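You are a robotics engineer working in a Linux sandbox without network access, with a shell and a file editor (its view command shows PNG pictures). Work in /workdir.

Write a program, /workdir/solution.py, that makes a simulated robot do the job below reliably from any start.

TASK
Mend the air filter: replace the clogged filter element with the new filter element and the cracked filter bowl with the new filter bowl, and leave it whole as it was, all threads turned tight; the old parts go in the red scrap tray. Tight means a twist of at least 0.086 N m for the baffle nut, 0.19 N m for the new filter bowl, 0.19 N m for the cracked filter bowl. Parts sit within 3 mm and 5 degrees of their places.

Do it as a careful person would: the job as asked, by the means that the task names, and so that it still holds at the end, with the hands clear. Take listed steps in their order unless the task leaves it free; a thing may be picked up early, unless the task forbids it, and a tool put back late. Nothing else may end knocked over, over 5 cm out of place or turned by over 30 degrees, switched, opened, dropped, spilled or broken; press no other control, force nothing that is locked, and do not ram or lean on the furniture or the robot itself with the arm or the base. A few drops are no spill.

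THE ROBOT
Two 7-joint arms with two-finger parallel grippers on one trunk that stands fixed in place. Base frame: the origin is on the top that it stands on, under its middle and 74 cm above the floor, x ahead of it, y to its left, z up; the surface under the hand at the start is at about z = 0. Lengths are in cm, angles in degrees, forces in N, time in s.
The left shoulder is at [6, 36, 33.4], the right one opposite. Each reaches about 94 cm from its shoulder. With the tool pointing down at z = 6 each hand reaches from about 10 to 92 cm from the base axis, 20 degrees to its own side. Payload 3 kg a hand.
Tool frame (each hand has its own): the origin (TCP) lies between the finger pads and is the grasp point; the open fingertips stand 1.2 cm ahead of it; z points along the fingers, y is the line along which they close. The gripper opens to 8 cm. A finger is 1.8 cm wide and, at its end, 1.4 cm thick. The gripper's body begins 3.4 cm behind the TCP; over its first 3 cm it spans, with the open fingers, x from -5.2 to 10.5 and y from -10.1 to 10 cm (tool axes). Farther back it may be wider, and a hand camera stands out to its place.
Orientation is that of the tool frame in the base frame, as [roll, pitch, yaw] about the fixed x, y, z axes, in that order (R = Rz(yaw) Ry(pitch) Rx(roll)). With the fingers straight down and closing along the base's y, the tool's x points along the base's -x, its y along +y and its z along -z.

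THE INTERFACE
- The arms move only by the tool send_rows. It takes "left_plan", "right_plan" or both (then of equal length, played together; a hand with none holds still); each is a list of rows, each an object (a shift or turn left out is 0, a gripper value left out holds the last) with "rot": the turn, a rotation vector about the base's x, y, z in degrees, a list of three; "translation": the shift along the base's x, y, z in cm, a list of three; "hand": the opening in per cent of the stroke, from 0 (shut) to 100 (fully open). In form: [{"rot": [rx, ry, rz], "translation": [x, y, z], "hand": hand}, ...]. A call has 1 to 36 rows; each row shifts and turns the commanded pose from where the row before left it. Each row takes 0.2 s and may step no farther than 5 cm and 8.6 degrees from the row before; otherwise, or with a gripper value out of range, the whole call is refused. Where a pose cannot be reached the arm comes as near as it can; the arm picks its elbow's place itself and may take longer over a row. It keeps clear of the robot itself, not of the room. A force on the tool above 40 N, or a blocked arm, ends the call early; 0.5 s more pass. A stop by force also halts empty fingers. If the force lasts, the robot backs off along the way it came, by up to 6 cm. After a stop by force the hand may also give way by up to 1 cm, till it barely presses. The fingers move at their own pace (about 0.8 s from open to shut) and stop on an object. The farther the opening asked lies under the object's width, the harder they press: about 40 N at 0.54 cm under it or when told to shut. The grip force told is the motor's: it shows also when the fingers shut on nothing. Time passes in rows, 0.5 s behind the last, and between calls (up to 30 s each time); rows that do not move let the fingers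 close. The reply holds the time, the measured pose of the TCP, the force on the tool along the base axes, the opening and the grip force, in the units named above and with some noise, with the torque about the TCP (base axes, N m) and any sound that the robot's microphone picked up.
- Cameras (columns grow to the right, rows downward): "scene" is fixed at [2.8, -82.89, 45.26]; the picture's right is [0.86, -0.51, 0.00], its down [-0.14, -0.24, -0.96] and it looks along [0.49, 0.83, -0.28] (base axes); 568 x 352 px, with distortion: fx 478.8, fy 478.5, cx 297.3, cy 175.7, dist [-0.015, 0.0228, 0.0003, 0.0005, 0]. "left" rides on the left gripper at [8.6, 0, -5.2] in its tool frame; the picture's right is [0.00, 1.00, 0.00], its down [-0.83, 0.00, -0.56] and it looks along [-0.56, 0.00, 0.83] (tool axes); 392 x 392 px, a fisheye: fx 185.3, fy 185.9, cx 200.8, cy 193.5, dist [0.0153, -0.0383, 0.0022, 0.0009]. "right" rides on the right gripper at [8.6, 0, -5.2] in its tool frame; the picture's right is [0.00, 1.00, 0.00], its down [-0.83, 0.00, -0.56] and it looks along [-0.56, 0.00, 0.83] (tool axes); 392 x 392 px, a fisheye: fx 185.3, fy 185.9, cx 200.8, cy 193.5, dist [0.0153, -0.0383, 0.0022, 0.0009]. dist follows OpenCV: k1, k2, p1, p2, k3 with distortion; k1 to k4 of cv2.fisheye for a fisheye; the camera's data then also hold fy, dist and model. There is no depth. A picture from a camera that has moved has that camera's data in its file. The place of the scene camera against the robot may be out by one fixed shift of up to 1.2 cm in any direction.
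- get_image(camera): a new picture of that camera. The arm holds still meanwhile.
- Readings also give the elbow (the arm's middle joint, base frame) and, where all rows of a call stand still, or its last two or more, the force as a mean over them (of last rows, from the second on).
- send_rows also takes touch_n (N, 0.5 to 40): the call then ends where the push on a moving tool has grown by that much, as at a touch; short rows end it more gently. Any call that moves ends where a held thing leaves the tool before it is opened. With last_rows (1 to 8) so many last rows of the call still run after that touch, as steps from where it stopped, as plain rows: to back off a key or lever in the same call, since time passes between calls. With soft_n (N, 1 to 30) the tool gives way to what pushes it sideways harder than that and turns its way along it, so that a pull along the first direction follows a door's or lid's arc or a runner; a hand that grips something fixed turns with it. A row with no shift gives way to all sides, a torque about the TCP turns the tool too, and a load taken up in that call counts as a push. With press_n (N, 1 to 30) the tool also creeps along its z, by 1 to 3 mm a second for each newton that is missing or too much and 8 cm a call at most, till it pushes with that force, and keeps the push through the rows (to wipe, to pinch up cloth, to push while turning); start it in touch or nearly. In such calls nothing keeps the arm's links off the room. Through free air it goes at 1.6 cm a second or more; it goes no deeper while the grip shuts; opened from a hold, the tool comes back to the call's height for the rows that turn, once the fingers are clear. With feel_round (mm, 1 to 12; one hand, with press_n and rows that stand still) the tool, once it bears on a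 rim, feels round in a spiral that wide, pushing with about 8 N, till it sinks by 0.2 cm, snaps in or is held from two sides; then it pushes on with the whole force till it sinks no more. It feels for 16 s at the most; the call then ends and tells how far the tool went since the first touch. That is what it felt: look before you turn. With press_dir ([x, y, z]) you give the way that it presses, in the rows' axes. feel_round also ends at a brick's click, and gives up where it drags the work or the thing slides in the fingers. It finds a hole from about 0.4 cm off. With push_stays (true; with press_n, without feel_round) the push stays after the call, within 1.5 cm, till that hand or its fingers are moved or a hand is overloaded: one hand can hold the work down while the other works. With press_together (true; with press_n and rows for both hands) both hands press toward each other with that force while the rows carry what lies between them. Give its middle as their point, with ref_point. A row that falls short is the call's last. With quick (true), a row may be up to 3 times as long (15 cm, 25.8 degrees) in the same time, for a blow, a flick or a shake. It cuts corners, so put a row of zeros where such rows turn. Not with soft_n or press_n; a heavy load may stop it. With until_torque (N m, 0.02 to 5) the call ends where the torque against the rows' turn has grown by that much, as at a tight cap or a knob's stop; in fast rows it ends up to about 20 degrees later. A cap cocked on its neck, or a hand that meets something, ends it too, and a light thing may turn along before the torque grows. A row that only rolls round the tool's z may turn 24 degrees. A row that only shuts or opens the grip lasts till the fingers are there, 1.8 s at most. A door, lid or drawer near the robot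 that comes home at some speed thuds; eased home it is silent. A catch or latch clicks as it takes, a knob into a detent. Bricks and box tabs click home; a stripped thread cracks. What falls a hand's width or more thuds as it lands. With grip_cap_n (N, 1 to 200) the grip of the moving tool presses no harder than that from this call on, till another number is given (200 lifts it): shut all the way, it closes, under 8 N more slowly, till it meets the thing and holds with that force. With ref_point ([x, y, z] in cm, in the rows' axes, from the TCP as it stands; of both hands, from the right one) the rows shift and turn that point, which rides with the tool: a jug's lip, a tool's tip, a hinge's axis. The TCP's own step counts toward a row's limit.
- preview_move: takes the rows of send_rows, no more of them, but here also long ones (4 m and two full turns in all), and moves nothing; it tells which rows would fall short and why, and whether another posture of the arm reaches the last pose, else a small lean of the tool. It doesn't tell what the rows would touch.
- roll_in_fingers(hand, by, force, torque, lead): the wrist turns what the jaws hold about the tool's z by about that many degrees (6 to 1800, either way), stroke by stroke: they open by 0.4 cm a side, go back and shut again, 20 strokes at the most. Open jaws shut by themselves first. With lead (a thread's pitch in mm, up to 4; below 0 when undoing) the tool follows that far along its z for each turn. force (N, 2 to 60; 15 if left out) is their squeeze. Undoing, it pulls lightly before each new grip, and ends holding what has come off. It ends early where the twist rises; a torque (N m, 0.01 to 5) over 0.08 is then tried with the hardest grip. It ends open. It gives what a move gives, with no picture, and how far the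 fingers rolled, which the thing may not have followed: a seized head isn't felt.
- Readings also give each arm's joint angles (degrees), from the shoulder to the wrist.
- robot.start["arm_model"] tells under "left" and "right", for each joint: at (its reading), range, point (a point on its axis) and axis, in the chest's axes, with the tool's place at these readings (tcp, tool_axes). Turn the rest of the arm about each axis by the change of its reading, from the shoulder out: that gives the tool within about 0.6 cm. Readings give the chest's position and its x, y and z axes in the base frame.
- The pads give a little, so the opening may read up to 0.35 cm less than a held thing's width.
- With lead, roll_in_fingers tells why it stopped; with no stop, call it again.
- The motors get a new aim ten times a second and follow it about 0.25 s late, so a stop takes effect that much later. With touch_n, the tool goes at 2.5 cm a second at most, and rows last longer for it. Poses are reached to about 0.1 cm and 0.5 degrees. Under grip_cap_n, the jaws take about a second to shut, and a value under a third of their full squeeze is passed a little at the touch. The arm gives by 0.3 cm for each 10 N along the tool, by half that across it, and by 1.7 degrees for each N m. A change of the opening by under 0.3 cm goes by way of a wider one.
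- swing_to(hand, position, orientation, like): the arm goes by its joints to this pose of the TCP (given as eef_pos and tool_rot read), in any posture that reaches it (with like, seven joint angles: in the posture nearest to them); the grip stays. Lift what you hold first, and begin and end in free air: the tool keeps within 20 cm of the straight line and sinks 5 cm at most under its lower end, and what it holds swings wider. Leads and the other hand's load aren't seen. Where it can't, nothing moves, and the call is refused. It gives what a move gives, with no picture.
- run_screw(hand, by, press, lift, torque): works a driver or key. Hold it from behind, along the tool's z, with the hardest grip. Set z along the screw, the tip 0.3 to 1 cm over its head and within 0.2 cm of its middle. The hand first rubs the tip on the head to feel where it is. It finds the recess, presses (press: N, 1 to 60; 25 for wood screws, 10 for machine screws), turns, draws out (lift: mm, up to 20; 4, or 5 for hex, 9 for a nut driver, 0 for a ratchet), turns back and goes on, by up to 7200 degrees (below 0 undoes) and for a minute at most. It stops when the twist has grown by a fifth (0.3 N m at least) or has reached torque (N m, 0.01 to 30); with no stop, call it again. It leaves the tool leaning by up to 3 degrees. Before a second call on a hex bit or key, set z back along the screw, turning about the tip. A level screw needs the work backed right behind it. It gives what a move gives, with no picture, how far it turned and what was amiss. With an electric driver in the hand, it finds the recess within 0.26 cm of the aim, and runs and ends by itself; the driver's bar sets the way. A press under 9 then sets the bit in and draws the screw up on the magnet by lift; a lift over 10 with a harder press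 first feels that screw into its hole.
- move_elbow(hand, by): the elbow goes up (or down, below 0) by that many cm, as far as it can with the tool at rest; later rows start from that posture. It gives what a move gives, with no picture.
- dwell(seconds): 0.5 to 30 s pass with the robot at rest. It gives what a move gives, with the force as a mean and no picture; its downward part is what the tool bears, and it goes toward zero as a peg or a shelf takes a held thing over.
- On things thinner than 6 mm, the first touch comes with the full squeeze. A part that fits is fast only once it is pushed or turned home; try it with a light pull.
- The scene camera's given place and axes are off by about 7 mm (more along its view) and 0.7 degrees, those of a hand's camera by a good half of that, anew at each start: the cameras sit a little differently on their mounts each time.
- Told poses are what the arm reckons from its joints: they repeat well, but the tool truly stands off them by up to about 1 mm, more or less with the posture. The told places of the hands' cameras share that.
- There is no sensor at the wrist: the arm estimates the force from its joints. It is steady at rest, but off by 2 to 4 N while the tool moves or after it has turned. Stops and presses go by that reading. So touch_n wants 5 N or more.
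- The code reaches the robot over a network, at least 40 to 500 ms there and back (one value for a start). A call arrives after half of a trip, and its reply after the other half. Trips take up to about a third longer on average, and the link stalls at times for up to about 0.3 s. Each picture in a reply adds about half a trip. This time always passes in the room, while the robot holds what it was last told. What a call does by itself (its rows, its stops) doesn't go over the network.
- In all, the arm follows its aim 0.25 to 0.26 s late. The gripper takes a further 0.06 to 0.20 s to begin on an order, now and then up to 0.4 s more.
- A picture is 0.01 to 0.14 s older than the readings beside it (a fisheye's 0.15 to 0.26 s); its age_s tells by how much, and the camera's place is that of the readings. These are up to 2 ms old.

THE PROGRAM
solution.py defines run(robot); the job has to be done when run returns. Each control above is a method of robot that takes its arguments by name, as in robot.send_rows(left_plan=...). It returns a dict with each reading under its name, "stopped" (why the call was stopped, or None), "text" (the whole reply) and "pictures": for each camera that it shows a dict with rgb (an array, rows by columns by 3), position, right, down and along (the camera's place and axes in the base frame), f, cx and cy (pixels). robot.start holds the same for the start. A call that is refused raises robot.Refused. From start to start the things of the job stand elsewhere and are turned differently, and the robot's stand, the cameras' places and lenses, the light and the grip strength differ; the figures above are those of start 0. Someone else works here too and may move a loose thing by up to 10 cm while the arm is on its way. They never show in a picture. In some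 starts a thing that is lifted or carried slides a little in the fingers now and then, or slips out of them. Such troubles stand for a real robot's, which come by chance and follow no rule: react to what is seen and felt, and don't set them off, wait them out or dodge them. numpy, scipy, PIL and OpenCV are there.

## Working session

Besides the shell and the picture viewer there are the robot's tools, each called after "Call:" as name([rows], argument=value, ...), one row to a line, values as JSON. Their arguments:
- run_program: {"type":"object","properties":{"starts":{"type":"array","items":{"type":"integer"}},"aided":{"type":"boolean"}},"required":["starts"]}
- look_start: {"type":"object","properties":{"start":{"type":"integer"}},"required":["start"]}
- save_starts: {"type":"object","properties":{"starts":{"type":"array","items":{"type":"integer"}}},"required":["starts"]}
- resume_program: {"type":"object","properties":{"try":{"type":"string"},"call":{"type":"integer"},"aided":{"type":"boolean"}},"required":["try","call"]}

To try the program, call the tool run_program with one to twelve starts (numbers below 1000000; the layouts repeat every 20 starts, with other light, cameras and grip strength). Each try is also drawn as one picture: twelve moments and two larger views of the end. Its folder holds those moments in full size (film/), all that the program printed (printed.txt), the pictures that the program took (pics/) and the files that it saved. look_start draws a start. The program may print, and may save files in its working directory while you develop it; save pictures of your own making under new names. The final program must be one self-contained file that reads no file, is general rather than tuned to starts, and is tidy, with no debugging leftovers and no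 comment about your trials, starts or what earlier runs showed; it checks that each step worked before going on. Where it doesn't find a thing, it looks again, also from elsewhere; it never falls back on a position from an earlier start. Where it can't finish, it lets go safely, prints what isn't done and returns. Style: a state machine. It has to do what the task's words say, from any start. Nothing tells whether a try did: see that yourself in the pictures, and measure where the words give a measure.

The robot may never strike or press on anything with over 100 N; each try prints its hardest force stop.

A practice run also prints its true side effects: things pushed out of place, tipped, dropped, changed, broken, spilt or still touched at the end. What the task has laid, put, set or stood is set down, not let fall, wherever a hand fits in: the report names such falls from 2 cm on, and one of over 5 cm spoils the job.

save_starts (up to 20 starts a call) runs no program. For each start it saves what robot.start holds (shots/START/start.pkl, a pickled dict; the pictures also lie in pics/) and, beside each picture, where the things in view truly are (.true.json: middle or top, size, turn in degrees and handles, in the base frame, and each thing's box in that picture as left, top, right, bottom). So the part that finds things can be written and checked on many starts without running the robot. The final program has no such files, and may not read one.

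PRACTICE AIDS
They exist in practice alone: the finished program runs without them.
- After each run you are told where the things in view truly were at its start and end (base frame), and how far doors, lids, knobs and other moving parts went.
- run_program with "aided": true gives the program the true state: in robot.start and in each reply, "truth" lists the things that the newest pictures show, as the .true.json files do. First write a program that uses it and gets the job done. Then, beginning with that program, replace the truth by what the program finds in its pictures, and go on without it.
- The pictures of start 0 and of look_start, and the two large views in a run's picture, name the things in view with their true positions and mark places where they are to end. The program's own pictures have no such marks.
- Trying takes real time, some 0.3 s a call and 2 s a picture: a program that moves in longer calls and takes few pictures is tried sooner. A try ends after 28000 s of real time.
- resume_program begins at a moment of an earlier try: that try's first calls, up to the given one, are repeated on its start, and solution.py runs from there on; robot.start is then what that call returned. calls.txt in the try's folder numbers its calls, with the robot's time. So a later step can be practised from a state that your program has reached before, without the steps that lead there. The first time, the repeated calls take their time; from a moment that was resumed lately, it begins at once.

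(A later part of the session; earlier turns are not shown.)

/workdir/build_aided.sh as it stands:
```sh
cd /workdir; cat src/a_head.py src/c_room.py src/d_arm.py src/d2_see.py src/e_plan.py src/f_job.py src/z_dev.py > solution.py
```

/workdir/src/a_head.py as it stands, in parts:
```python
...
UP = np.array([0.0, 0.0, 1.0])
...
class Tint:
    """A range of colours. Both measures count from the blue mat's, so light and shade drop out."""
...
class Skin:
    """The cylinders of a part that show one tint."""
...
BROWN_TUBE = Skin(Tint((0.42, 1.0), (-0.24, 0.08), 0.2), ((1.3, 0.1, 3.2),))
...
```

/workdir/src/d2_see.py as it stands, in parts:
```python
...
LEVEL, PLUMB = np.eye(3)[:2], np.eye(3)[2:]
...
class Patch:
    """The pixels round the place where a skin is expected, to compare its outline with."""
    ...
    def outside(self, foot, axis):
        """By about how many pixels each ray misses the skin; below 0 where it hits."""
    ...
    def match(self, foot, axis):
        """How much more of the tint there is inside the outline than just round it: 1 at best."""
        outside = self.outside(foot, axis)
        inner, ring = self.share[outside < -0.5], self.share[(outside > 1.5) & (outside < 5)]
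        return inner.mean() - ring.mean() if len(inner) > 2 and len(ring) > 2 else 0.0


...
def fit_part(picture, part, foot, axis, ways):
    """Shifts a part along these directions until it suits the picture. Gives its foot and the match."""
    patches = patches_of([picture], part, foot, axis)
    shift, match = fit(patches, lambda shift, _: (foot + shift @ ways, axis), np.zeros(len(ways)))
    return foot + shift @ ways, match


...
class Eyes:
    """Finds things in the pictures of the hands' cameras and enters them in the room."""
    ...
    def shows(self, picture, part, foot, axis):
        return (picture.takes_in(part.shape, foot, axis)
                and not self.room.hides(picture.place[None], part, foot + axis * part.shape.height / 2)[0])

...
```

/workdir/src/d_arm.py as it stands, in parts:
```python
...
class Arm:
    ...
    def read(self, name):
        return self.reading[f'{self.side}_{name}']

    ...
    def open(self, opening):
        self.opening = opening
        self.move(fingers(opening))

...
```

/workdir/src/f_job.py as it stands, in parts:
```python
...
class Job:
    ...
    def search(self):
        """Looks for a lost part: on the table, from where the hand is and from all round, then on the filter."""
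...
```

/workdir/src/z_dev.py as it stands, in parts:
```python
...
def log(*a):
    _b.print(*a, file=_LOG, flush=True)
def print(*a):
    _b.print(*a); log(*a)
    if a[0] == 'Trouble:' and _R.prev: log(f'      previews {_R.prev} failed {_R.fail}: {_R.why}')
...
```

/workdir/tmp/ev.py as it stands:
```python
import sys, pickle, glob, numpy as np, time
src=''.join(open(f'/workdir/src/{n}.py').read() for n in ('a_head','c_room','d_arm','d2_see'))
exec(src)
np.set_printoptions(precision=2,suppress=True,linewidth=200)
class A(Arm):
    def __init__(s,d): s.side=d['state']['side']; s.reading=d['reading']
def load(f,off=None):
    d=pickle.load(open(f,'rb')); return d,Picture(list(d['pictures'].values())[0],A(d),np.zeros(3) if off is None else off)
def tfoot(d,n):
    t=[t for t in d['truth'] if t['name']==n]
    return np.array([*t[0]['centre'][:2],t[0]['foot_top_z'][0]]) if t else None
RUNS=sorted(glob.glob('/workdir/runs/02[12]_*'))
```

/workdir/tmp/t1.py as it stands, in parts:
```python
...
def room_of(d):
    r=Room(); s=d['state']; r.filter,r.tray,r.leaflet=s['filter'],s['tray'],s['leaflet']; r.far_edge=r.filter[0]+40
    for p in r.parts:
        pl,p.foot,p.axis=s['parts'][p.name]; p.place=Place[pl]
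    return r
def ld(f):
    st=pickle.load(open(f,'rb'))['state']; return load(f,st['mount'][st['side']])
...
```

```bash
cd /workdir && sed -n 20,50p runs/031_start234/log.txt | cut -c1-220; echo ...; tail -70 runs/031_start234/log.txt | cut -c1-200
```

```text
  19   31.5 r n15 [16.99, 11.05, 14.76] yaw 90 tilt -0 F [0.0, -0.8, -0.2] Tz 0.12 w 8.0 0.1 {'touch_n': 8.0}  
  20   32.9 r n3 [17.01, 11.04, 14.73] yaw 90 tilt -0 F [0.8, -0.6, -0.1] Tz 0.1 w 7.0 0.1   
  21   35.1 r n2 [16.99, 11.04, 14.73] yaw 90 tilt -0 F [1.3, 0.3, -0.3] Tz 0.1 w 4.42 19.4 {'grip_cap_n': 22}  
  22   37.2 r n6 [16.99, 11.07, 14.75] yaw -0 tilt -0 F [-1.8, -0.4, -1.2] Tz 0.07 w 7.02 0.0   
  23   39.4 r n2 [16.99, 11.01, 14.75] yaw 0 tilt -0 F [-3.1, -0.1, -1.4] Tz 0.05 w 4.42 19.4 {'grip_cap_n': 22}  
  24   41.4 r n6 [16.98, 11.02, 14.75] yaw 90 tilt -0 F [0.4, 0.0, -1.1] Tz 0.02 w 6.02 0.1   
  25   43.2 r n2 [16.99, 11.03, 14.75] yaw 90 tilt -0 F [0.0, 0.2, -1.2] Tz 0.05 w 4.42 18.9 {'grip_cap_n': 22}  
  26   45.2 r n6 [16.99, 11.06, 14.71] yaw -0 tilt -0 F [-1.4, 1.0, -1.9] Tz 0.01 w 6.02 0.1   
  27   46.8 r n2 [17.0, 11.01, 14.72] yaw -0 tilt -0 F [-0.3, 0.7, -1.2] Tz -0.09 w 4.42 19.2 {'grip_cap_n': 22}  
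  28   47.8 r n1 [17.0, 11.01, 14.72] yaw -0 tilt -0 F [0.1, 1.0, -1.4] Tz -0.08 w 7.02 0.2   
  29 PIC p006 feel_axis  [17.0, 11.0, 13.3] tilt 0 z [9.0, 17.6]
      -> calibrate None  [ 0.02 -0.16  0.33]
== unscrew cracked filter bowl cpu 4
  30   49.6 r n1 [17.01, 11.01, 14.71] yaw 0 tilt -0 F [-0.9, 1.3, -1.7] Tz -0.08 w 5.62 0.0   
  31   53.1 r n12 [16.96, 10.99, 14.81] yaw 180 tilt -0 F [1.4, -1.7, -0.1] Tz -0.04 w 4.39 39.6 {'grip_cap_n': 36}  
  32   58.7 r n19 [16.95, 11.01, 14.97] yaw -180 tilt 0 F [1.5, -3.5, 0.1] Tz -0.03 w 4.41 26.9 {'grip_cap_n': 30}  
  33   64.3 r n19 [17.01, 11.0, 15.05] yaw -180 tilt -0 F [3.1, -0.6, -0.1] Tz -0.02 w 4.41 27.4 {'grip_cap_n': 30}  
  34   69.9 r n19 [17.01, 11.0, 15.17] yaw -180 tilt 0 F [1.3, -1.3, -0.2] Tz 0.01 w 4.41 27.1 {'grip_cap_n': 30}  
  35   70.9 r n2 [17.01, 10.99, 15.18] yaw -180 tilt 0 F [2.9, 6.4, -14.2] Tz -0.01 w 4.41 27.0   
  36   77.3 r n19 [16.97, 11.0, 15.25] yaw -180 tilt -0 F [1.0, -2.1, 0.9] Tz -0.05 w 4.41 26.8 {'grip_cap_n': 30}  
  37   78.3 r n2 [16.98, 10.99, 15.6] yaw 180 tilt -0 F [1.5, -1.2, -1.3] Tz -0.02 w 4.41 27.7   
  38   79.5 r n3 [16.91, 11.02, 16.66] yaw 180 tilt -0 F [-0.4, -0.2, 0.0] Tz -0.05 w 4.38 25.9   
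  39   80.4 r n2 [16.92, 11.0, 16.9] yaw 180 tilt -0 F [0.7, -1.3, 0.8] Tz -0.08 w 4.36 25.2  STOP stopped in row 2 (right hand): the force on the tool passed its limit at 40 N (the readings are from after the stop); the
Trouble: the arm did not get there (stopped in row 2 (right hand): the force on the tool passed its limit at 40 N (the readings are from after the stop); the commanded pose is now the measured one)
== recover cracked filter bowl cpu 4
  40   81.3 r n4 [16.91, 11.0, 16.94] yaw 180 tilt -0 F [1.3, 0.7, -1.3] Tz -0.09 w 4.35 24.4  STOP stopped in row 2 (right hand): the force on the tool passed its limit at 40 N (the readings are from after the stop); th
#SLID p007 cracked filter bowl [ 0.07 -0.    1.69] 0
  41 PIC p007 look  [17.0, 11.0, 13.8] tilt 0 z [9.5, 18.1] INHAND [ 0.07 -0.    1.69]
      -> look False  
== set_aside cracked filter bowl cpu 5
  43   83.0 r n18 [16.92, 11.0, 16.94] yaw 180 tilt -0 F [1.5, 0.4, -0.7] Tz -0.06 w 4.35 24.2  STOP stopped in row 2 (right hand): the force on the tool passed its limit at 40 N (the readings are from after the stop); t
...
 169  289.2 r n2 [16.73, 2.48, 2.42] yaw 120 tilt 25 F [0.3, 0.2, 1.2] Tz -0.02 w 2.56 15.3 {'grip_cap_n': 15}  
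 170  290.4 r n3 [16.75, 2.5, 3.42] yaw 120 tilt 25 F [-0.2, -1.5, -0.9] Tz -0.2 w 2.56 15.1   
 171  291.6 r n3 [16.78, 2.51, 11.47] yaw 120 tilt 25 F [-0.4, -1.6, -0.2] Tz -0.17 w 2.56 15.7   
 173  295.1 r n14 [20.57, -17.58, 6.83] yaw -150 tilt 25 F [0.8, 1.4, 1.3] Tz 0.05 w 2.56 14.6   
 174 PIC p035 look  [20.8, -17.5, 6.0] tilt 0 z [4.4, 7.6] INHAND [ 0.22  0.05 -0.09]
      -> look False  
 175  297.6 r n6 [20.62, -17.55, 4.04] yaw -150 tilt 25 F [-1.1, -1.1, -0.8] Tz 0.0 w 2.56 15.6 {'touch_n': 8.0}  
 176  300.2 r n9 [20.57, -17.58, 2.8] yaw -150 tilt 25 F [0.3, -1.3, -0.9] Tz -0.24 w 2.56 15.5 {'touch_n': 8.0} STOP stopped in row 9 (right hand): the force on the tool changed by as much as was ask
 177  301.2 r n1 [20.57, -17.58, 2.79] yaw -150 tilt 25 F [0.4, -1.3, -1.9] Tz -0.25 w 3.76 0.0   
 178  302.5 r n3 [20.6, -17.49, 11.49] yaw -150 tilt 25 F [0.8, -0.8, -1.5] Tz -0.31 w 3.76 0.1   
 179 PIC p036 look  [20.7, -17.5, 2.0] tilt 0 z [0.4, 3.6]
      -> look True  
Trouble: the clogged filter element is not where it was
== recover clogged filter element cpu 23
 180  304.4 r n1 [20.55, -17.51, 13.01] yaw -150 tilt 25 F [0.8, -0.7, -3.0] Tz -0.32 w 3.76 0.1   
 181 PIC p037 look  [20.7, -17.5, 2.0] tilt 0 z [0.4, 3.6]
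      -> look False  
== search clogged filter element cpu 24
 182 PIC p038 search  [20.7, -17.5, 2.0] tilt 0 z [0.4, 3.6]
      -> find_lost 1 none [0. 0. 1.]
 184  313.2 r n35 [26.96, -0.04, 35.94] yaw 0 tilt 0 F [-3.2, 1.5, -3.8] Tz -0.19 w 3.76 0.0   
 185 PIC p039 search  [20.7, -17.5, 2.0] tilt 0 z [0.4, 3.6]
      -> find_lost 1 lean90 [ 21.4 -17.8] [0.24 0.97 0.  ]
 186  314.6 r n1 [26.97, -0.04, 35.94] yaw -0 tilt 0 F [-3.5, 1.1, -3.9] Tz -0.21 w 7.97 0.0   
 188  318.2 r n14 [24.73, -11.12, 12.74] yaw 60 tilt -0 F [-0.7, 0.0, -0.1] Tz -0.22 w 7.97 0.0   
 189 PIC p040 close_views  [20.7, -17.5, 2.0] tilt 0 z [0.4, 3.6]
 191  322.8 r n19 [30.5, -13.96, 12.7] yaw -165 tilt 0 F [0.2, -1.5, -2.1] Tz -0.21 w 7.97 0.1   
 192 PIC p041 close_views  [20.7, -17.5, 2.0] tilt 0 z [0.4, 3.6]
      -> find_lost 2 none [0.24 0.97 0.  ]
 194  330.5 r n32 [32.0, 16.0, 34.02] yaw -0 tilt -0 F [-4.6, 0.4, -2.6] Tz -0.22 w 7.97 0.0   
 195 PIC p042 search  [20.7, -17.5, 2.0] tilt 0 z [0.4, 3.6]
      -> find_lost 1 none [0.24 0.97 0.  ]
 197  335.9 r n22 [24.04, 8.01, 34.02] yaw 165 tilt 0 F [1.4, -1.1, -1.8] Tz -0.49 w 7.97 0.1   
 198 PIC p043 search  [20.7, -17.5, 2.0] tilt 0 z [0.4, 3.6]
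      -> find_lost 1 none [0.24 0.97 0.  ]
 200  339.0 r n11 [30.02, -12.03, 33.97] yaw 90 tilt -0 F [-1.3, -0.5, -0.5] Tz -0.31 w 7.97 0.1   
 201 PIC p044 search  [20.7, -17.5, 2.0] tilt 0 z [0.4, 3.6]
      -> find_lost 1 lean0 [ 20.9 -17.2] [0. 0. 1.]
 202  340.1 r n1 [30.02, -12.0, 33.97] yaw 90 tilt -0 F [-0.9, -1.0, -0.3] Tz -0.32 w 7.97 0.1   
 204  345.6 r n24 [27.22, -10.81, 13.02] yaw -135 tilt 0 F [-1.1, -0.3, -0.4] Tz -0.3 w 7.97 0.2   
 205 PIC p045 close_views  [20.7, -17.5, 2.0] tilt 0 z [0.4, 3.6]
 207  348.5 r n10 [36.49, -26.21, 13.02] yaw 150 tilt 0 F [0.8, -1.5, -1.0] Tz -0.29 w 7.97 0.1   
 208 PIC p046 close_views  [20.7, -17.5, 2.0] tilt 0 z [0.4, 3.6]
      -> find_lost 2 none [0. 0. 1.]
 210  352.4 r n12 [38.0, -3.88, 34.02] yaw 165 tilt 0 F [0.4, -2.2, -1.6] Tz -0.24 w 7.97 0.1   
 211 PIC p047 search  [20.7, -17.5, 2.0] tilt 0 z [0.4, 3.6]
      -> find_lost 1 none [0. 0. 1.]
 213  355.6 r n10 [28.05, 21.98, 33.98] yaw 90 tilt 0 F [-1.7, 0.3, -2.7] Tz -0.29 w 7.97 0.2   
 214 PIC p048 search 
      -> find_lost 1 none [0. 0. 1.]
 216  359.1 r n13 [42.02, 3.95, 36.03] yaw -0 tilt -0 F [-4.2, 2.2, -3.1] Tz -0.16 w 7.97 0.2   
 217 PIC p049 search  [20.7, -17.5, 2.0] tilt 0 z [0.4, 3.6]
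      -> find_lost 1 none [0. 0. 1.]
 219  363.2 r n16 [19.97, -0.03, 35.97] yaw 120 tilt 0 F [1.5, -0.3, -1.3] Tz -0.27 w 7.97 0.1   
 220 PIC p050 search  [20.7, -17.5, 2.0] tilt 0 z [0.4, 3.6]
      -> find_lost 1 none [0. 0. 1.]
 222  366.0 r n9 [16.94, 11.09, 19.13] yaw 90 tilt -0 F [-1.0, -0.5, -1.4] Tz -0.12 w 7.97 0.0   
 223 PIC p051 height_above 
      -> height_above None  
The clogged filter element is not to be seen.
== give_up clogged filter element cpu 27
 224  368.0 r n6 [16.96, 11.0, 29.96] yaw 90 tilt 0 F [-1.1, -0.2, -3.1] Tz -0.31 w 7.97 0.0   
Not done: scrap (clogged filter element)
Not done: scrap (cracked filter bowl)
Not done: seat (new filter element)
Not done: start thread (baffle nut)
Not done: tighten (baffle nut)
Not done: start thread (new filter bowl)
Not done: tighten (new filter bowl)
Not done: inspect (new filter bowl)
```

```bash
cd /workdir && cat tmp/pk.py | head -40; cat tmp/t1.py; python3 tmp/pk.py tmp/v.png 1.3 3 runs/031_start234/p036.pkl runs/031_start234/p037.pkl runs/031_start234/p040.pkl runs/031_start234/p041.pkl runs/031_start234/p045.pkl runs/031_start234/p046.pkl
```

```text
import sys, pickle, numpy as np, cv2
out, scale, cols = sys.argv[1], float(sys.argv[2]), int(sys.argv[3])
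ims=[]
for f in sys.argv[4:]:
    d=pickle.load(open(f,'rb')); im=np.ascontiguousarray(list(d['pictures'].values())[0]['rgb'][...,::-1])
    im=cv2.resize(im,None,fx=scale,fy=scale,interpolation=cv2.INTER_CUBIC)
    cv2.putText(im,f.split('start')[-1],(3,12),0,0.45,(0,255,255),1); ims.append(im)
while len(ims)%cols: ims.append(ims[0]*0)
cv2.imwrite(out,np.vstack([np.hstack(ims[i:i+cols]) for i in range(0,len(ims),cols)]))
exec(open('/workdir/tmp/ev.py').read())
def room_of(d):
    r=Room(); s=d['state']; r.filter,r.tray,r.leaflet=s['filter'],s['tray'],s['leaflet']; r.far_edge=r.filter[0]+40
    for p in r.parts:
        pl,p.foot,p.axis=s['parts'][p.name]; p.place=Place[pl]
    return r
def ld(f):
    st=pickle.load(open(f,'rb'))['state']; return load(f,st['mount'][st['side']])
def trial(files,name,verbose=True):
    L=[ld(f) for f in files]; d=L[-1][0]; r=room_of(d); e=Eyes(None,r); part=[p for p in r.parts if p.name==name][0]; part.place=Place.UNKNOWN
    res=[]
    g=globals(); orig=g['fit_resting']
    def spy(*a):
      for o in orig(*a): res.append((round(o[0],2),a[4],tuple(np.round(o[1]+o[2]*part.shape.height/2,1)[:2].tolist()),round(np.degrees(np.arctan2(o[2][1],o[2][0]))),[round(float(p.match(*o[1:])),2) for p in patches_of(a[0],part,*o[1:])], all(e.shows(v,part,*o[1:]) for v in a[0]))); yield o
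    g['fit_resting']=spy; t=time.time(); out=e.find_lost([l[1] for l in L],part); g['fit_resting']=orig
    T=[t for t in d['truth'] if t['name']==name]
    print([f[-12:-4] for f in files],'%.1fs'%(time.time()-t),'truth',T and (T[0]['centre'],T[0]['tilt']),'->',out and ('lean %.0f'%np.degrees(np.arccos(part.axis[2])),part.middle))
    if verbose:
        seen=set()
        for x in sorted(res,key=lambda x:-x[0]):
            key=(x[1],round(x[2][0]/3),round(x[2][1]/3),round(x[3]/90))
            if key not in seen and len(seen)<verbose: print('     ',*x); seen.add(key)
if __name__=='__main__':
  for s,sets in ((197,([26,27],[28],[30])),(199,([27,28],[29],[36])),(182,([24],[25],[33],[37,38]))):
    for fs in sets: trial([f'runs/026_start{s}/p0{k}.pkl' for k in fs],'new filter bowl',4)
```

View /workdir/tmp/v.png

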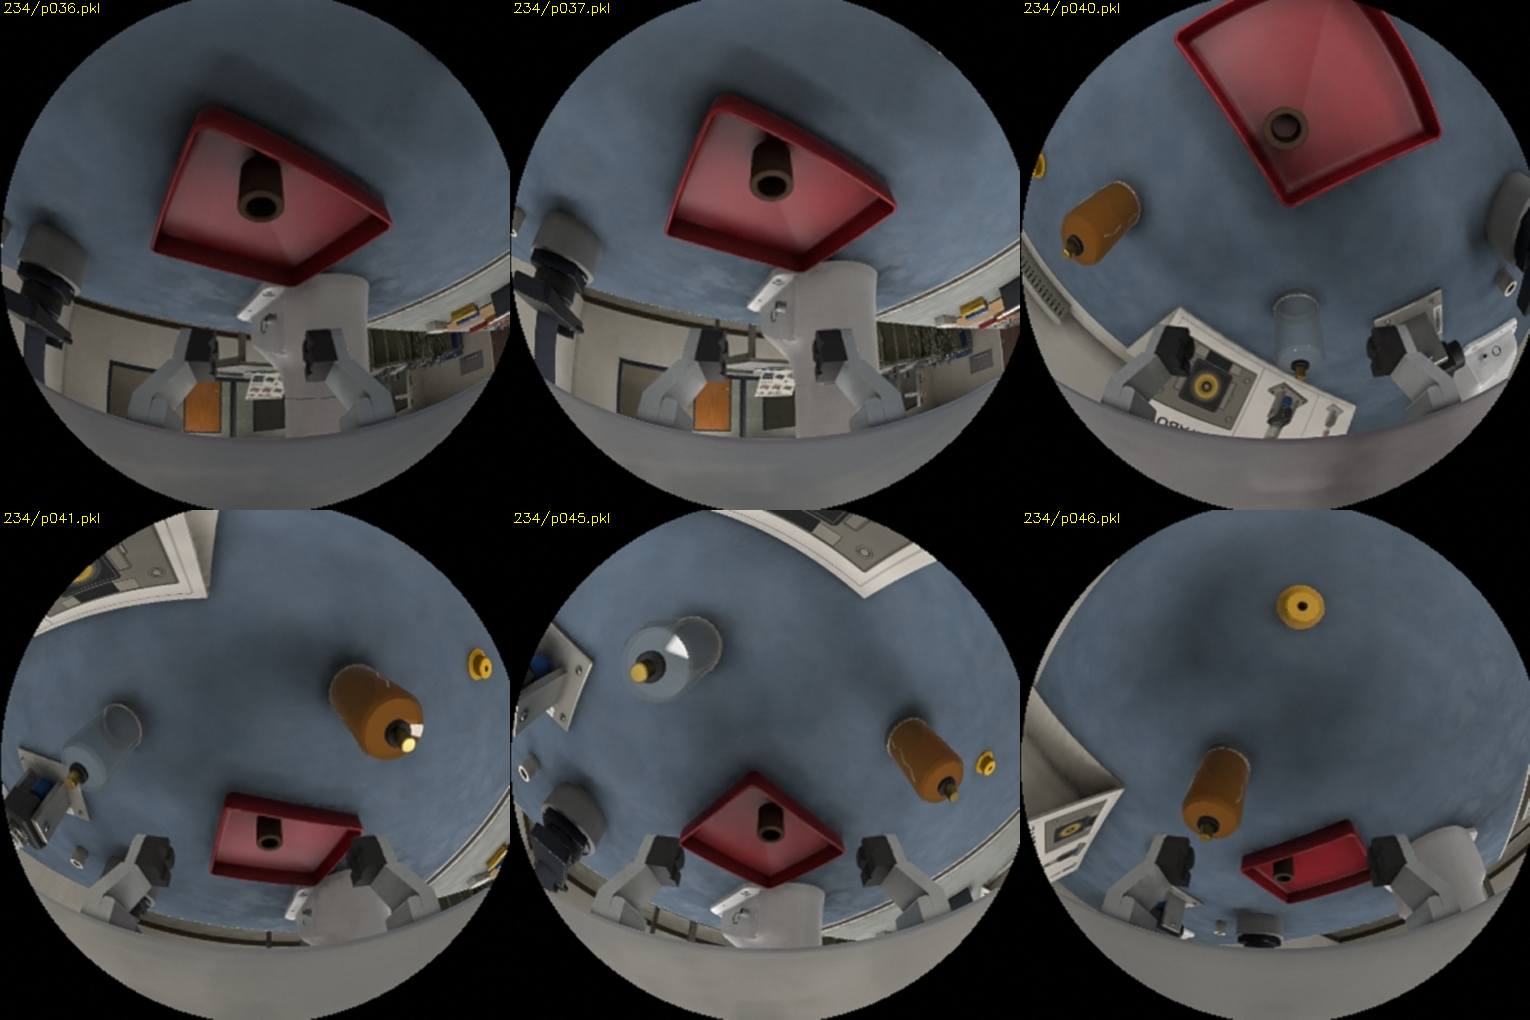

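```bash
cd /workdir && sh build_aided.sh && cat tmp/ev.py && cat > tmp/t7.py <<'EOF'
exec(open('/workdir/tmp/t1.py').read().split("if __name__")[0])
import glob,sys
np.set_printoptions(precision=2,suppress=True)
rows=[]
for f in ['runs/031_start234/p0%d.pkl'%k for k in (36,37,39,40,41,44,45,46)]:
    d,p=ld(f)[:2]
    T=[t for t in d['truth'] if t['name']=='clogged filter element'][0]
    foot=np.array([*T['centre'][:2],0.4])
    pa=Patch(p,BROWN_TUBE,foot,UP)
    toward=foot+UP*1.65-p.place; dist=np.linalg.norm(toward); reach=(np.hypot(1.3,1.55)+1.2)/dist+0.03
    near=p.valid&(p.rays@toward>dist*np.cos(reach))
    o=pa.outside(foot,UP); t=p.tint[near]
    rgb=list(d['pictures'].values())[0]['rgb'][near].astype(float)
    print(f[-8:],'match %.2f'%pa.match(foot,UP),'in',np.percentile(t[o<-1],[10,50,90],axis=0).T.ravel(),rgb[o<-1].mean(0).round(),'ring',np.percentile(t[(o>1.5)&(o<5)],[10,50,90],axis=0).T.ravel(),rgb[(o>1.5)&(o<5)].mean(0).round())
EOF
python3 tmp/t7.py
```

```text
import sys, pickle, glob, numpy as np, time
src=''.join(open(f'/workdir/src/{n}.py').read() for n in ('a_head','c_room','d_arm','d2_see'))
exec(src)
np.set_printoptions(precision=2,suppress=True,linewidth=200)
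class A(Arm):
    def __init__(s,d): s.side=d['state']['side']; s.reading=d['reading']
def load(f,off=None):
    d=pickle.load(open(f,'rb')); return d,Picture(list(d['pictures'].values())[0],A(d),np.zeros(3) if off is None else off)
def tfoot(d,n):
    t=[t for t in d['truth'] if t['name']==n]
    return np.array([*t[0]['centre'][:2],t[0]['foot_top_z'][0]]) if t else None
RUNS=sorted(glob.glob('/workdir/runs/02[12]_*'))
p036.pkl match 0.42 in [ 0.57  0.77  0.91 -0.21 -0.09 -0.02] [23. 15. 11.] ring [ 0.44  0.65  1.1  -0.5  -0.24 -0.13] [90. 55. 56.]
p037.pkl match 0.53 in [ 0.62  0.82  0.93 -0.23 -0.07 -0.02] [31. 20. 16.] ring [ 0.46  0.68  0.94 -0.4  -0.26 -0.14] [112.  67.  69.]
p039.pkl match 0.46 in [ 0.59  0.8   1.11 -0.29 -0.13 -0.06] [43. 27. 23.] ring [ 0.63  0.8   0.86 -0.35 -0.31 -0.2 ] [121.  66.  67.]
p040.pkl match 0.60 in [ 0.54  0.68  0.8  -0.23 -0.12 -0.03] [53. 36. 32.] ring [ 0.69  0.81  0.86 -0.35 -0.31 -0.13] [91. 50. 50.]
p041.pkl match 0.31 in [ 0.63  0.86  1.03 -0.4  -0.16 -0.03] [35. 19. 17.] ring [ 0.62  0.68  1.2  -0.62 -0.26 -0.21] [103.  59.  61.]
p044.pkl match 0.74 in [ 0.61  0.76  0.91 -0.25 -0.13 -0.05] [50. 32. 27.] ring [ 0.79  0.88  0.97 -0.43 -0.37 -0.3 ] [108.  51.  53.]
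p045.pkl match 0.49 in [ 0.63  0.83  0.93 -0.27 -0.11 -0.02] [25. 15. 12.] ring [ 0.51  0.72  1.14 -0.56 -0.27 -0.16] [90. 51. 53.]
p046.pkl match 0.53 in [ 0.71  0.92  1.14 -0.51 -0.16 -0.04] [39. 19. 16.] ring [ 0.98  1.17  1.3  -0.67 -0.57 -0.42] [85. 27. 30.]
```

```bash
cd /workdir && cat > tmp/t8.py <<'EOF'
exec(open('/workdir/tmp/t1.py').read().split("if __name__")[0])
import glob,sys
from multiprocessing import Pool
opts=[(-0.24,0.2),(-0.21,0.2),(-0.19,0.2),(-0.17,0.2),(-0.19,0.12),(-0.15,0.2)]
def one(f):
    d=pickle.load(open(f,'rb'))
    T=[t for t in d['truth'] or [] if t['name']=='clogged filter element']
    if not T or T[0]['tilt']>3 or d['state']['tray'] is None or d['state']['filter'] is None: return
    T=T[0]; z=T['foot_top_z'][0]
    if z>0.5: return
    d,p=ld(f)[:2]; r=room_of(d); e=Eyes(None,r)
    foot=np.array([*T['centre'][:2],z])
    if not e.shows(p,r.old_element,foot,UP): return
    out=[]
    for g,s in opts:
        r.old_element.skins=(Skin(Tint((0.42,1.0),(g,0.08),s),((1.3,0.1,3.2),)),)
        out.append(fit_part(p,r.old_element,foot,UP,LEVEL)[1])
    return (z>0.2,np.linalg.norm(p.place-foot),out,f)
fs=sorted(glob.glob('runs/02[4-9]_*/p*.pkl')+glob.glob('runs/03*/p*.pkl'))
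print(len(fs))
with Pool(8) as P: R=[x for x in P.map(one,fs) if x]
for tray in (False,True):
  for lo,hi in ((0,22),(22,35),(35,90)):
    M=np.array([o for t,dd,o,f in R if t==tray and lo<=dd<hi])
    if len(M): print(tray,lo,hi,len(M),'\n  min',M.min(0),'\n  p5 ',np.percentile(M,5,axis=0),'\n  med',np.median(M,0))
EOF
nproc; time python3 tmp/t8.py
```

```text
2
2578
False 0 22 17 
  min [0.68 0.68 0.68 0.68 0.68 0.68] 
  p5  [0.68 0.68 0.68 0.68 0.68 0.68] 
  med [0.87 0.87 0.87 0.87 0.88 0.87]
False 22 35 6 
  min [0.68 0.68 0.68 0.68 0.69 0.68] 
  p5  [0.72 0.72 0.72 0.72 0.73 0.72] 
  med [0.87 0.87 0.87 0.87 0.88 0.86]
False 35 90 3 
  min [0.37 0.37 0.37 0.37 0.36 0.37] 
  p5  [0.4 0.4 0.4 0.4 0.4 0.4] 
  med [0.72 0.72 0.72 0.73 0.71 0.72]
True 0 22 179 
  min [0.23 0.22 0.21 0.21 0.23 0.2 ] 
  p5  [0.44 0.53 0.58 0.55 0.58 0.51] 
  med [0.86 0.86 0.84 0.82 0.85 0.79]
True 22 35 129 
  min [0.15 0.23 0.23 0.21 0.23 0.18] 
  p5  [0.3  0.37 0.36 0.34 0.36 0.3 ] 
  med [0.62 0.59 0.56 0.54 0.58 0.5 ]
True 35 90 222 
  min [0.28 0.26 0.24 0.22 0.23 0.2 ] 
  p5  [0.43 0.41 0.37 0.34 0.38 0.3 ] 
  med [0.67 0.66 0.63 0.59 0.64 0.54]
real	1m22.533s
user	2m21.417s
sys	0m20.503s
```

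```bash
cd /workdir && grep -H "INHAND" runs/0[12][0-9]_*/log.txt runs/03*/log.txt | python3 -c "
import sys,re
seen={}
n=0
for l in sys.stdin:
    m=re.search(r'runs/(\S+)/log.txt.*PIC (p\d+) (\w+).*tilt (\d+) .*INHAND \[(.*)\]',l)
    if not m: continue
    v=[float(x) for x in m[5].split()]; n+=1
    if int(m[4])<45 and (abs(v[2])>0.3 or int(m[4])>3): seen.setdefault(m[1],[]).append((m[2],m[4],v))
print(n)
for k,v in seen.items(): print(k,v[:2],len(v))
" | cut -c1-200; grep -l "left the fingers" runs/0[12][0-9]_*/printed.txt | wc -l; ls runs | wc -l
```

```text
734
021_start105 [('p028', '0', [-0.05, 0.02, 0.47]), ('p029', '0', [-0.08, -0.01, 0.46])] 2
028_start197 [('p031', '6', [0.27, 1.07, -0.15])] 1
028_start203 [('p008', '0', [0.14, 0.03, 0.31])] 1
028_start205 [('p045', '2', [0.72, -1.55, 0.87])] 1
028_start210 [('p039', '5', [-0.69, -0.2, 0.75])] 1
028_start214 [('p033', '21', [-0.13, 0.05, 0.14])] 1
029_start215 [('p028', '5', [0.0, 0.02, 0.02])] 1
029_start217 [('p010', '1', [-0.07, 0.06, 0.84])] 1
029_start219 [('p039', '5', [0.16, 0.01, -0.03])] 1
029_start220 [('p029', '6', [-0.58, 0.14, 0.15])] 1
029_start228 [('p034', '5', [0.35, 0.01, -0.23])] 1
030_start223 [('p008', '0', [-0.08, 0.05, 0.52]), ('p023', '20', [-0.02, 0.01, -0.04])] 2
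030_start229 [('p008', '0', [0.06, 0.14, 0.54])] 1
031_start226 [('p045', '44', [0.15, -0.05, -0.21])] 1
031_start234 [('p007', '0', [0.07, -0.0, 1.69]), ('p008', '0', [0.07, -0.0, 1.7])] 12
40
125
```

```bash
cd /workdir && grep -n -B12 -A8 "passed its limit" runs/031_start236/log.txt | cut -c1-330
```

```text
280- 254  562.9 r n1 [11.97, 6.11, 22.69] yaw -180 tilt -0 F [1.1, -0.6, 1.8] Tz 0.06 w 4.4 22.3   
281- 255  566.1 r n13 [12.0, 6.07, 16.41] yaw -180 tilt -0 F [-0.8, 0.8, -2.9] Tz 0.07 w 4.4 22.3 {'touch_n': 8.0}  
282- 256  568.5 r n8 [11.98, 5.99, 15.28] yaw -180 tilt -0 F [1.6, -0.4, 0.3] Tz 0.02 w 4.4 22.3 {'touch_n': 8.0} STOP stopped in row 8 (right hand): the force on the tool changed by as much as was asked; the commanded pose now lies on the row's line, as far along as the tool got 
283- 257  570.9 r n9 [11.96, 6.01, 15.16] yaw -0 tilt 0 F [3.3, -8.0, 7.4] Tz 0.0 w 4.4 22.4   
284- 258  571.9 r n2 [11.96, 5.99, 15.17] yaw -0 tilt 0 F [2.6, 8.3, -17.2] Tz -0.03 w 4.4 22.7   
285- 259  572.7 r n1 [11.97, 6.0, 15.18] yaw -0 tilt 0 F [3.2, 5.7, -10.4] Tz 0.04 w 4.4 22.5   
286- 260  579.1 r n19 [12.0, 6.02, 15.09] yaw 0 tilt 0 F [3.7, 1.2, -0.5] Tz -0.14 w 4.4 21.5 {'grip_cap_n': 22}  
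287- 261  584.9 r n19 [11.95, 6.0, 15.02] yaw 0 tilt 0 F [4.4, -0.2, 0.2] Tz 0.16 w 4.4 22.3 {'grip_cap_n': 22}  
288- 262  590.5 r n19 [11.97, 6.0, 14.91] yaw 0 tilt -0 F [2.8, -0.1, -0.1] Tz -0.1 w 4.4 22.4 {'grip_cap_n': 22}  
289-== tighten new filter bowl cpu 23
290- 263  592.0 r n1 [11.97, 6.0, 14.91] yaw 0 tilt -0 F [3.0, 0.4, -0.2] Tz -0.13 w 5.6 0.0   
291- 264  593.8 r n6 [11.93, 5.96, 14.75] yaw 90 tilt -0 F [2.2, 1.9, 0.1] Tz -0.13 w 5.6 0.0   
292: 265  599.0 r n0 [11.91, 5.98, 14.64] yaw 31 tilt 0 F [-0.5, -0.1, 2.1] Tz 0.03 w 4.38 20.6 {'hand': 'right', 'by': 400, 'force': 22, 'torque': 0.3, 'lead': 2.0} STOP the force on the tool passed its limit at 40 N (the readings are from after the stop); the commanded pose is now the measured one {'fingers rolled': 41.0, 'str
293- 266  601.2 r n8 [11.96, 5.93, 14.68] yaw 90 tilt 0 F [4.1, 0.2, -0.3] Tz 0.04 w 4.38 20.9   
294- 267  627.2 r n0 [11.98, 5.99, 14.38] yaw 141 tilt -0 F [3.0, 1.3, 0.2] Tz -0.08 w 6.7 0.1 {'hand': 'right', 'by': 400, 'force': 22, 'torque': 0.3, 'lead': 2.0} STOP the twist at the wrist rose to the torque asked for {'fingers rolled': 187.0, 'strokes': 4}
295- 268  629.2 r n7 [11.97, 5.98, 14.85] yaw 90 tilt -0 F [1.2, -0.2, -0.4] Tz 0.01 w 6.7 0.1   
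296- 269  641.7 r n0 [11.99, 6.04, 14.81] yaw 85 tilt 0 F [1.1, 0.4, 0.8] Tz 0.06 w 6.67 0.2 {'hand': 'right', 'by': 400, 'force': 22, 'torque': 0.3, 'lead': 2.0} STOP the twist at the wrist rose to the torque asked for {'fingers rolled': 1.0, 'strokes': 2}
297- 270  643.0 r n1 [11.99, 6.04, 14.8] yaw 85 tilt 0 F [1.0, 0.5, 0.6] Tz 0.08 w 6.97 0.1   
298- 271  643.7 r n1 [11.92, 5.99, 14.7] yaw 90 tilt -0 F [0.1, 0.8, 0.9] Tz 0.06 w 6.97 0.1   
299- 272 PIC p035 height_above  [12.0, 6.0, 13.3] tilt 0 z [9.0, 17.6]
300-      -> height_above 0.04  
```

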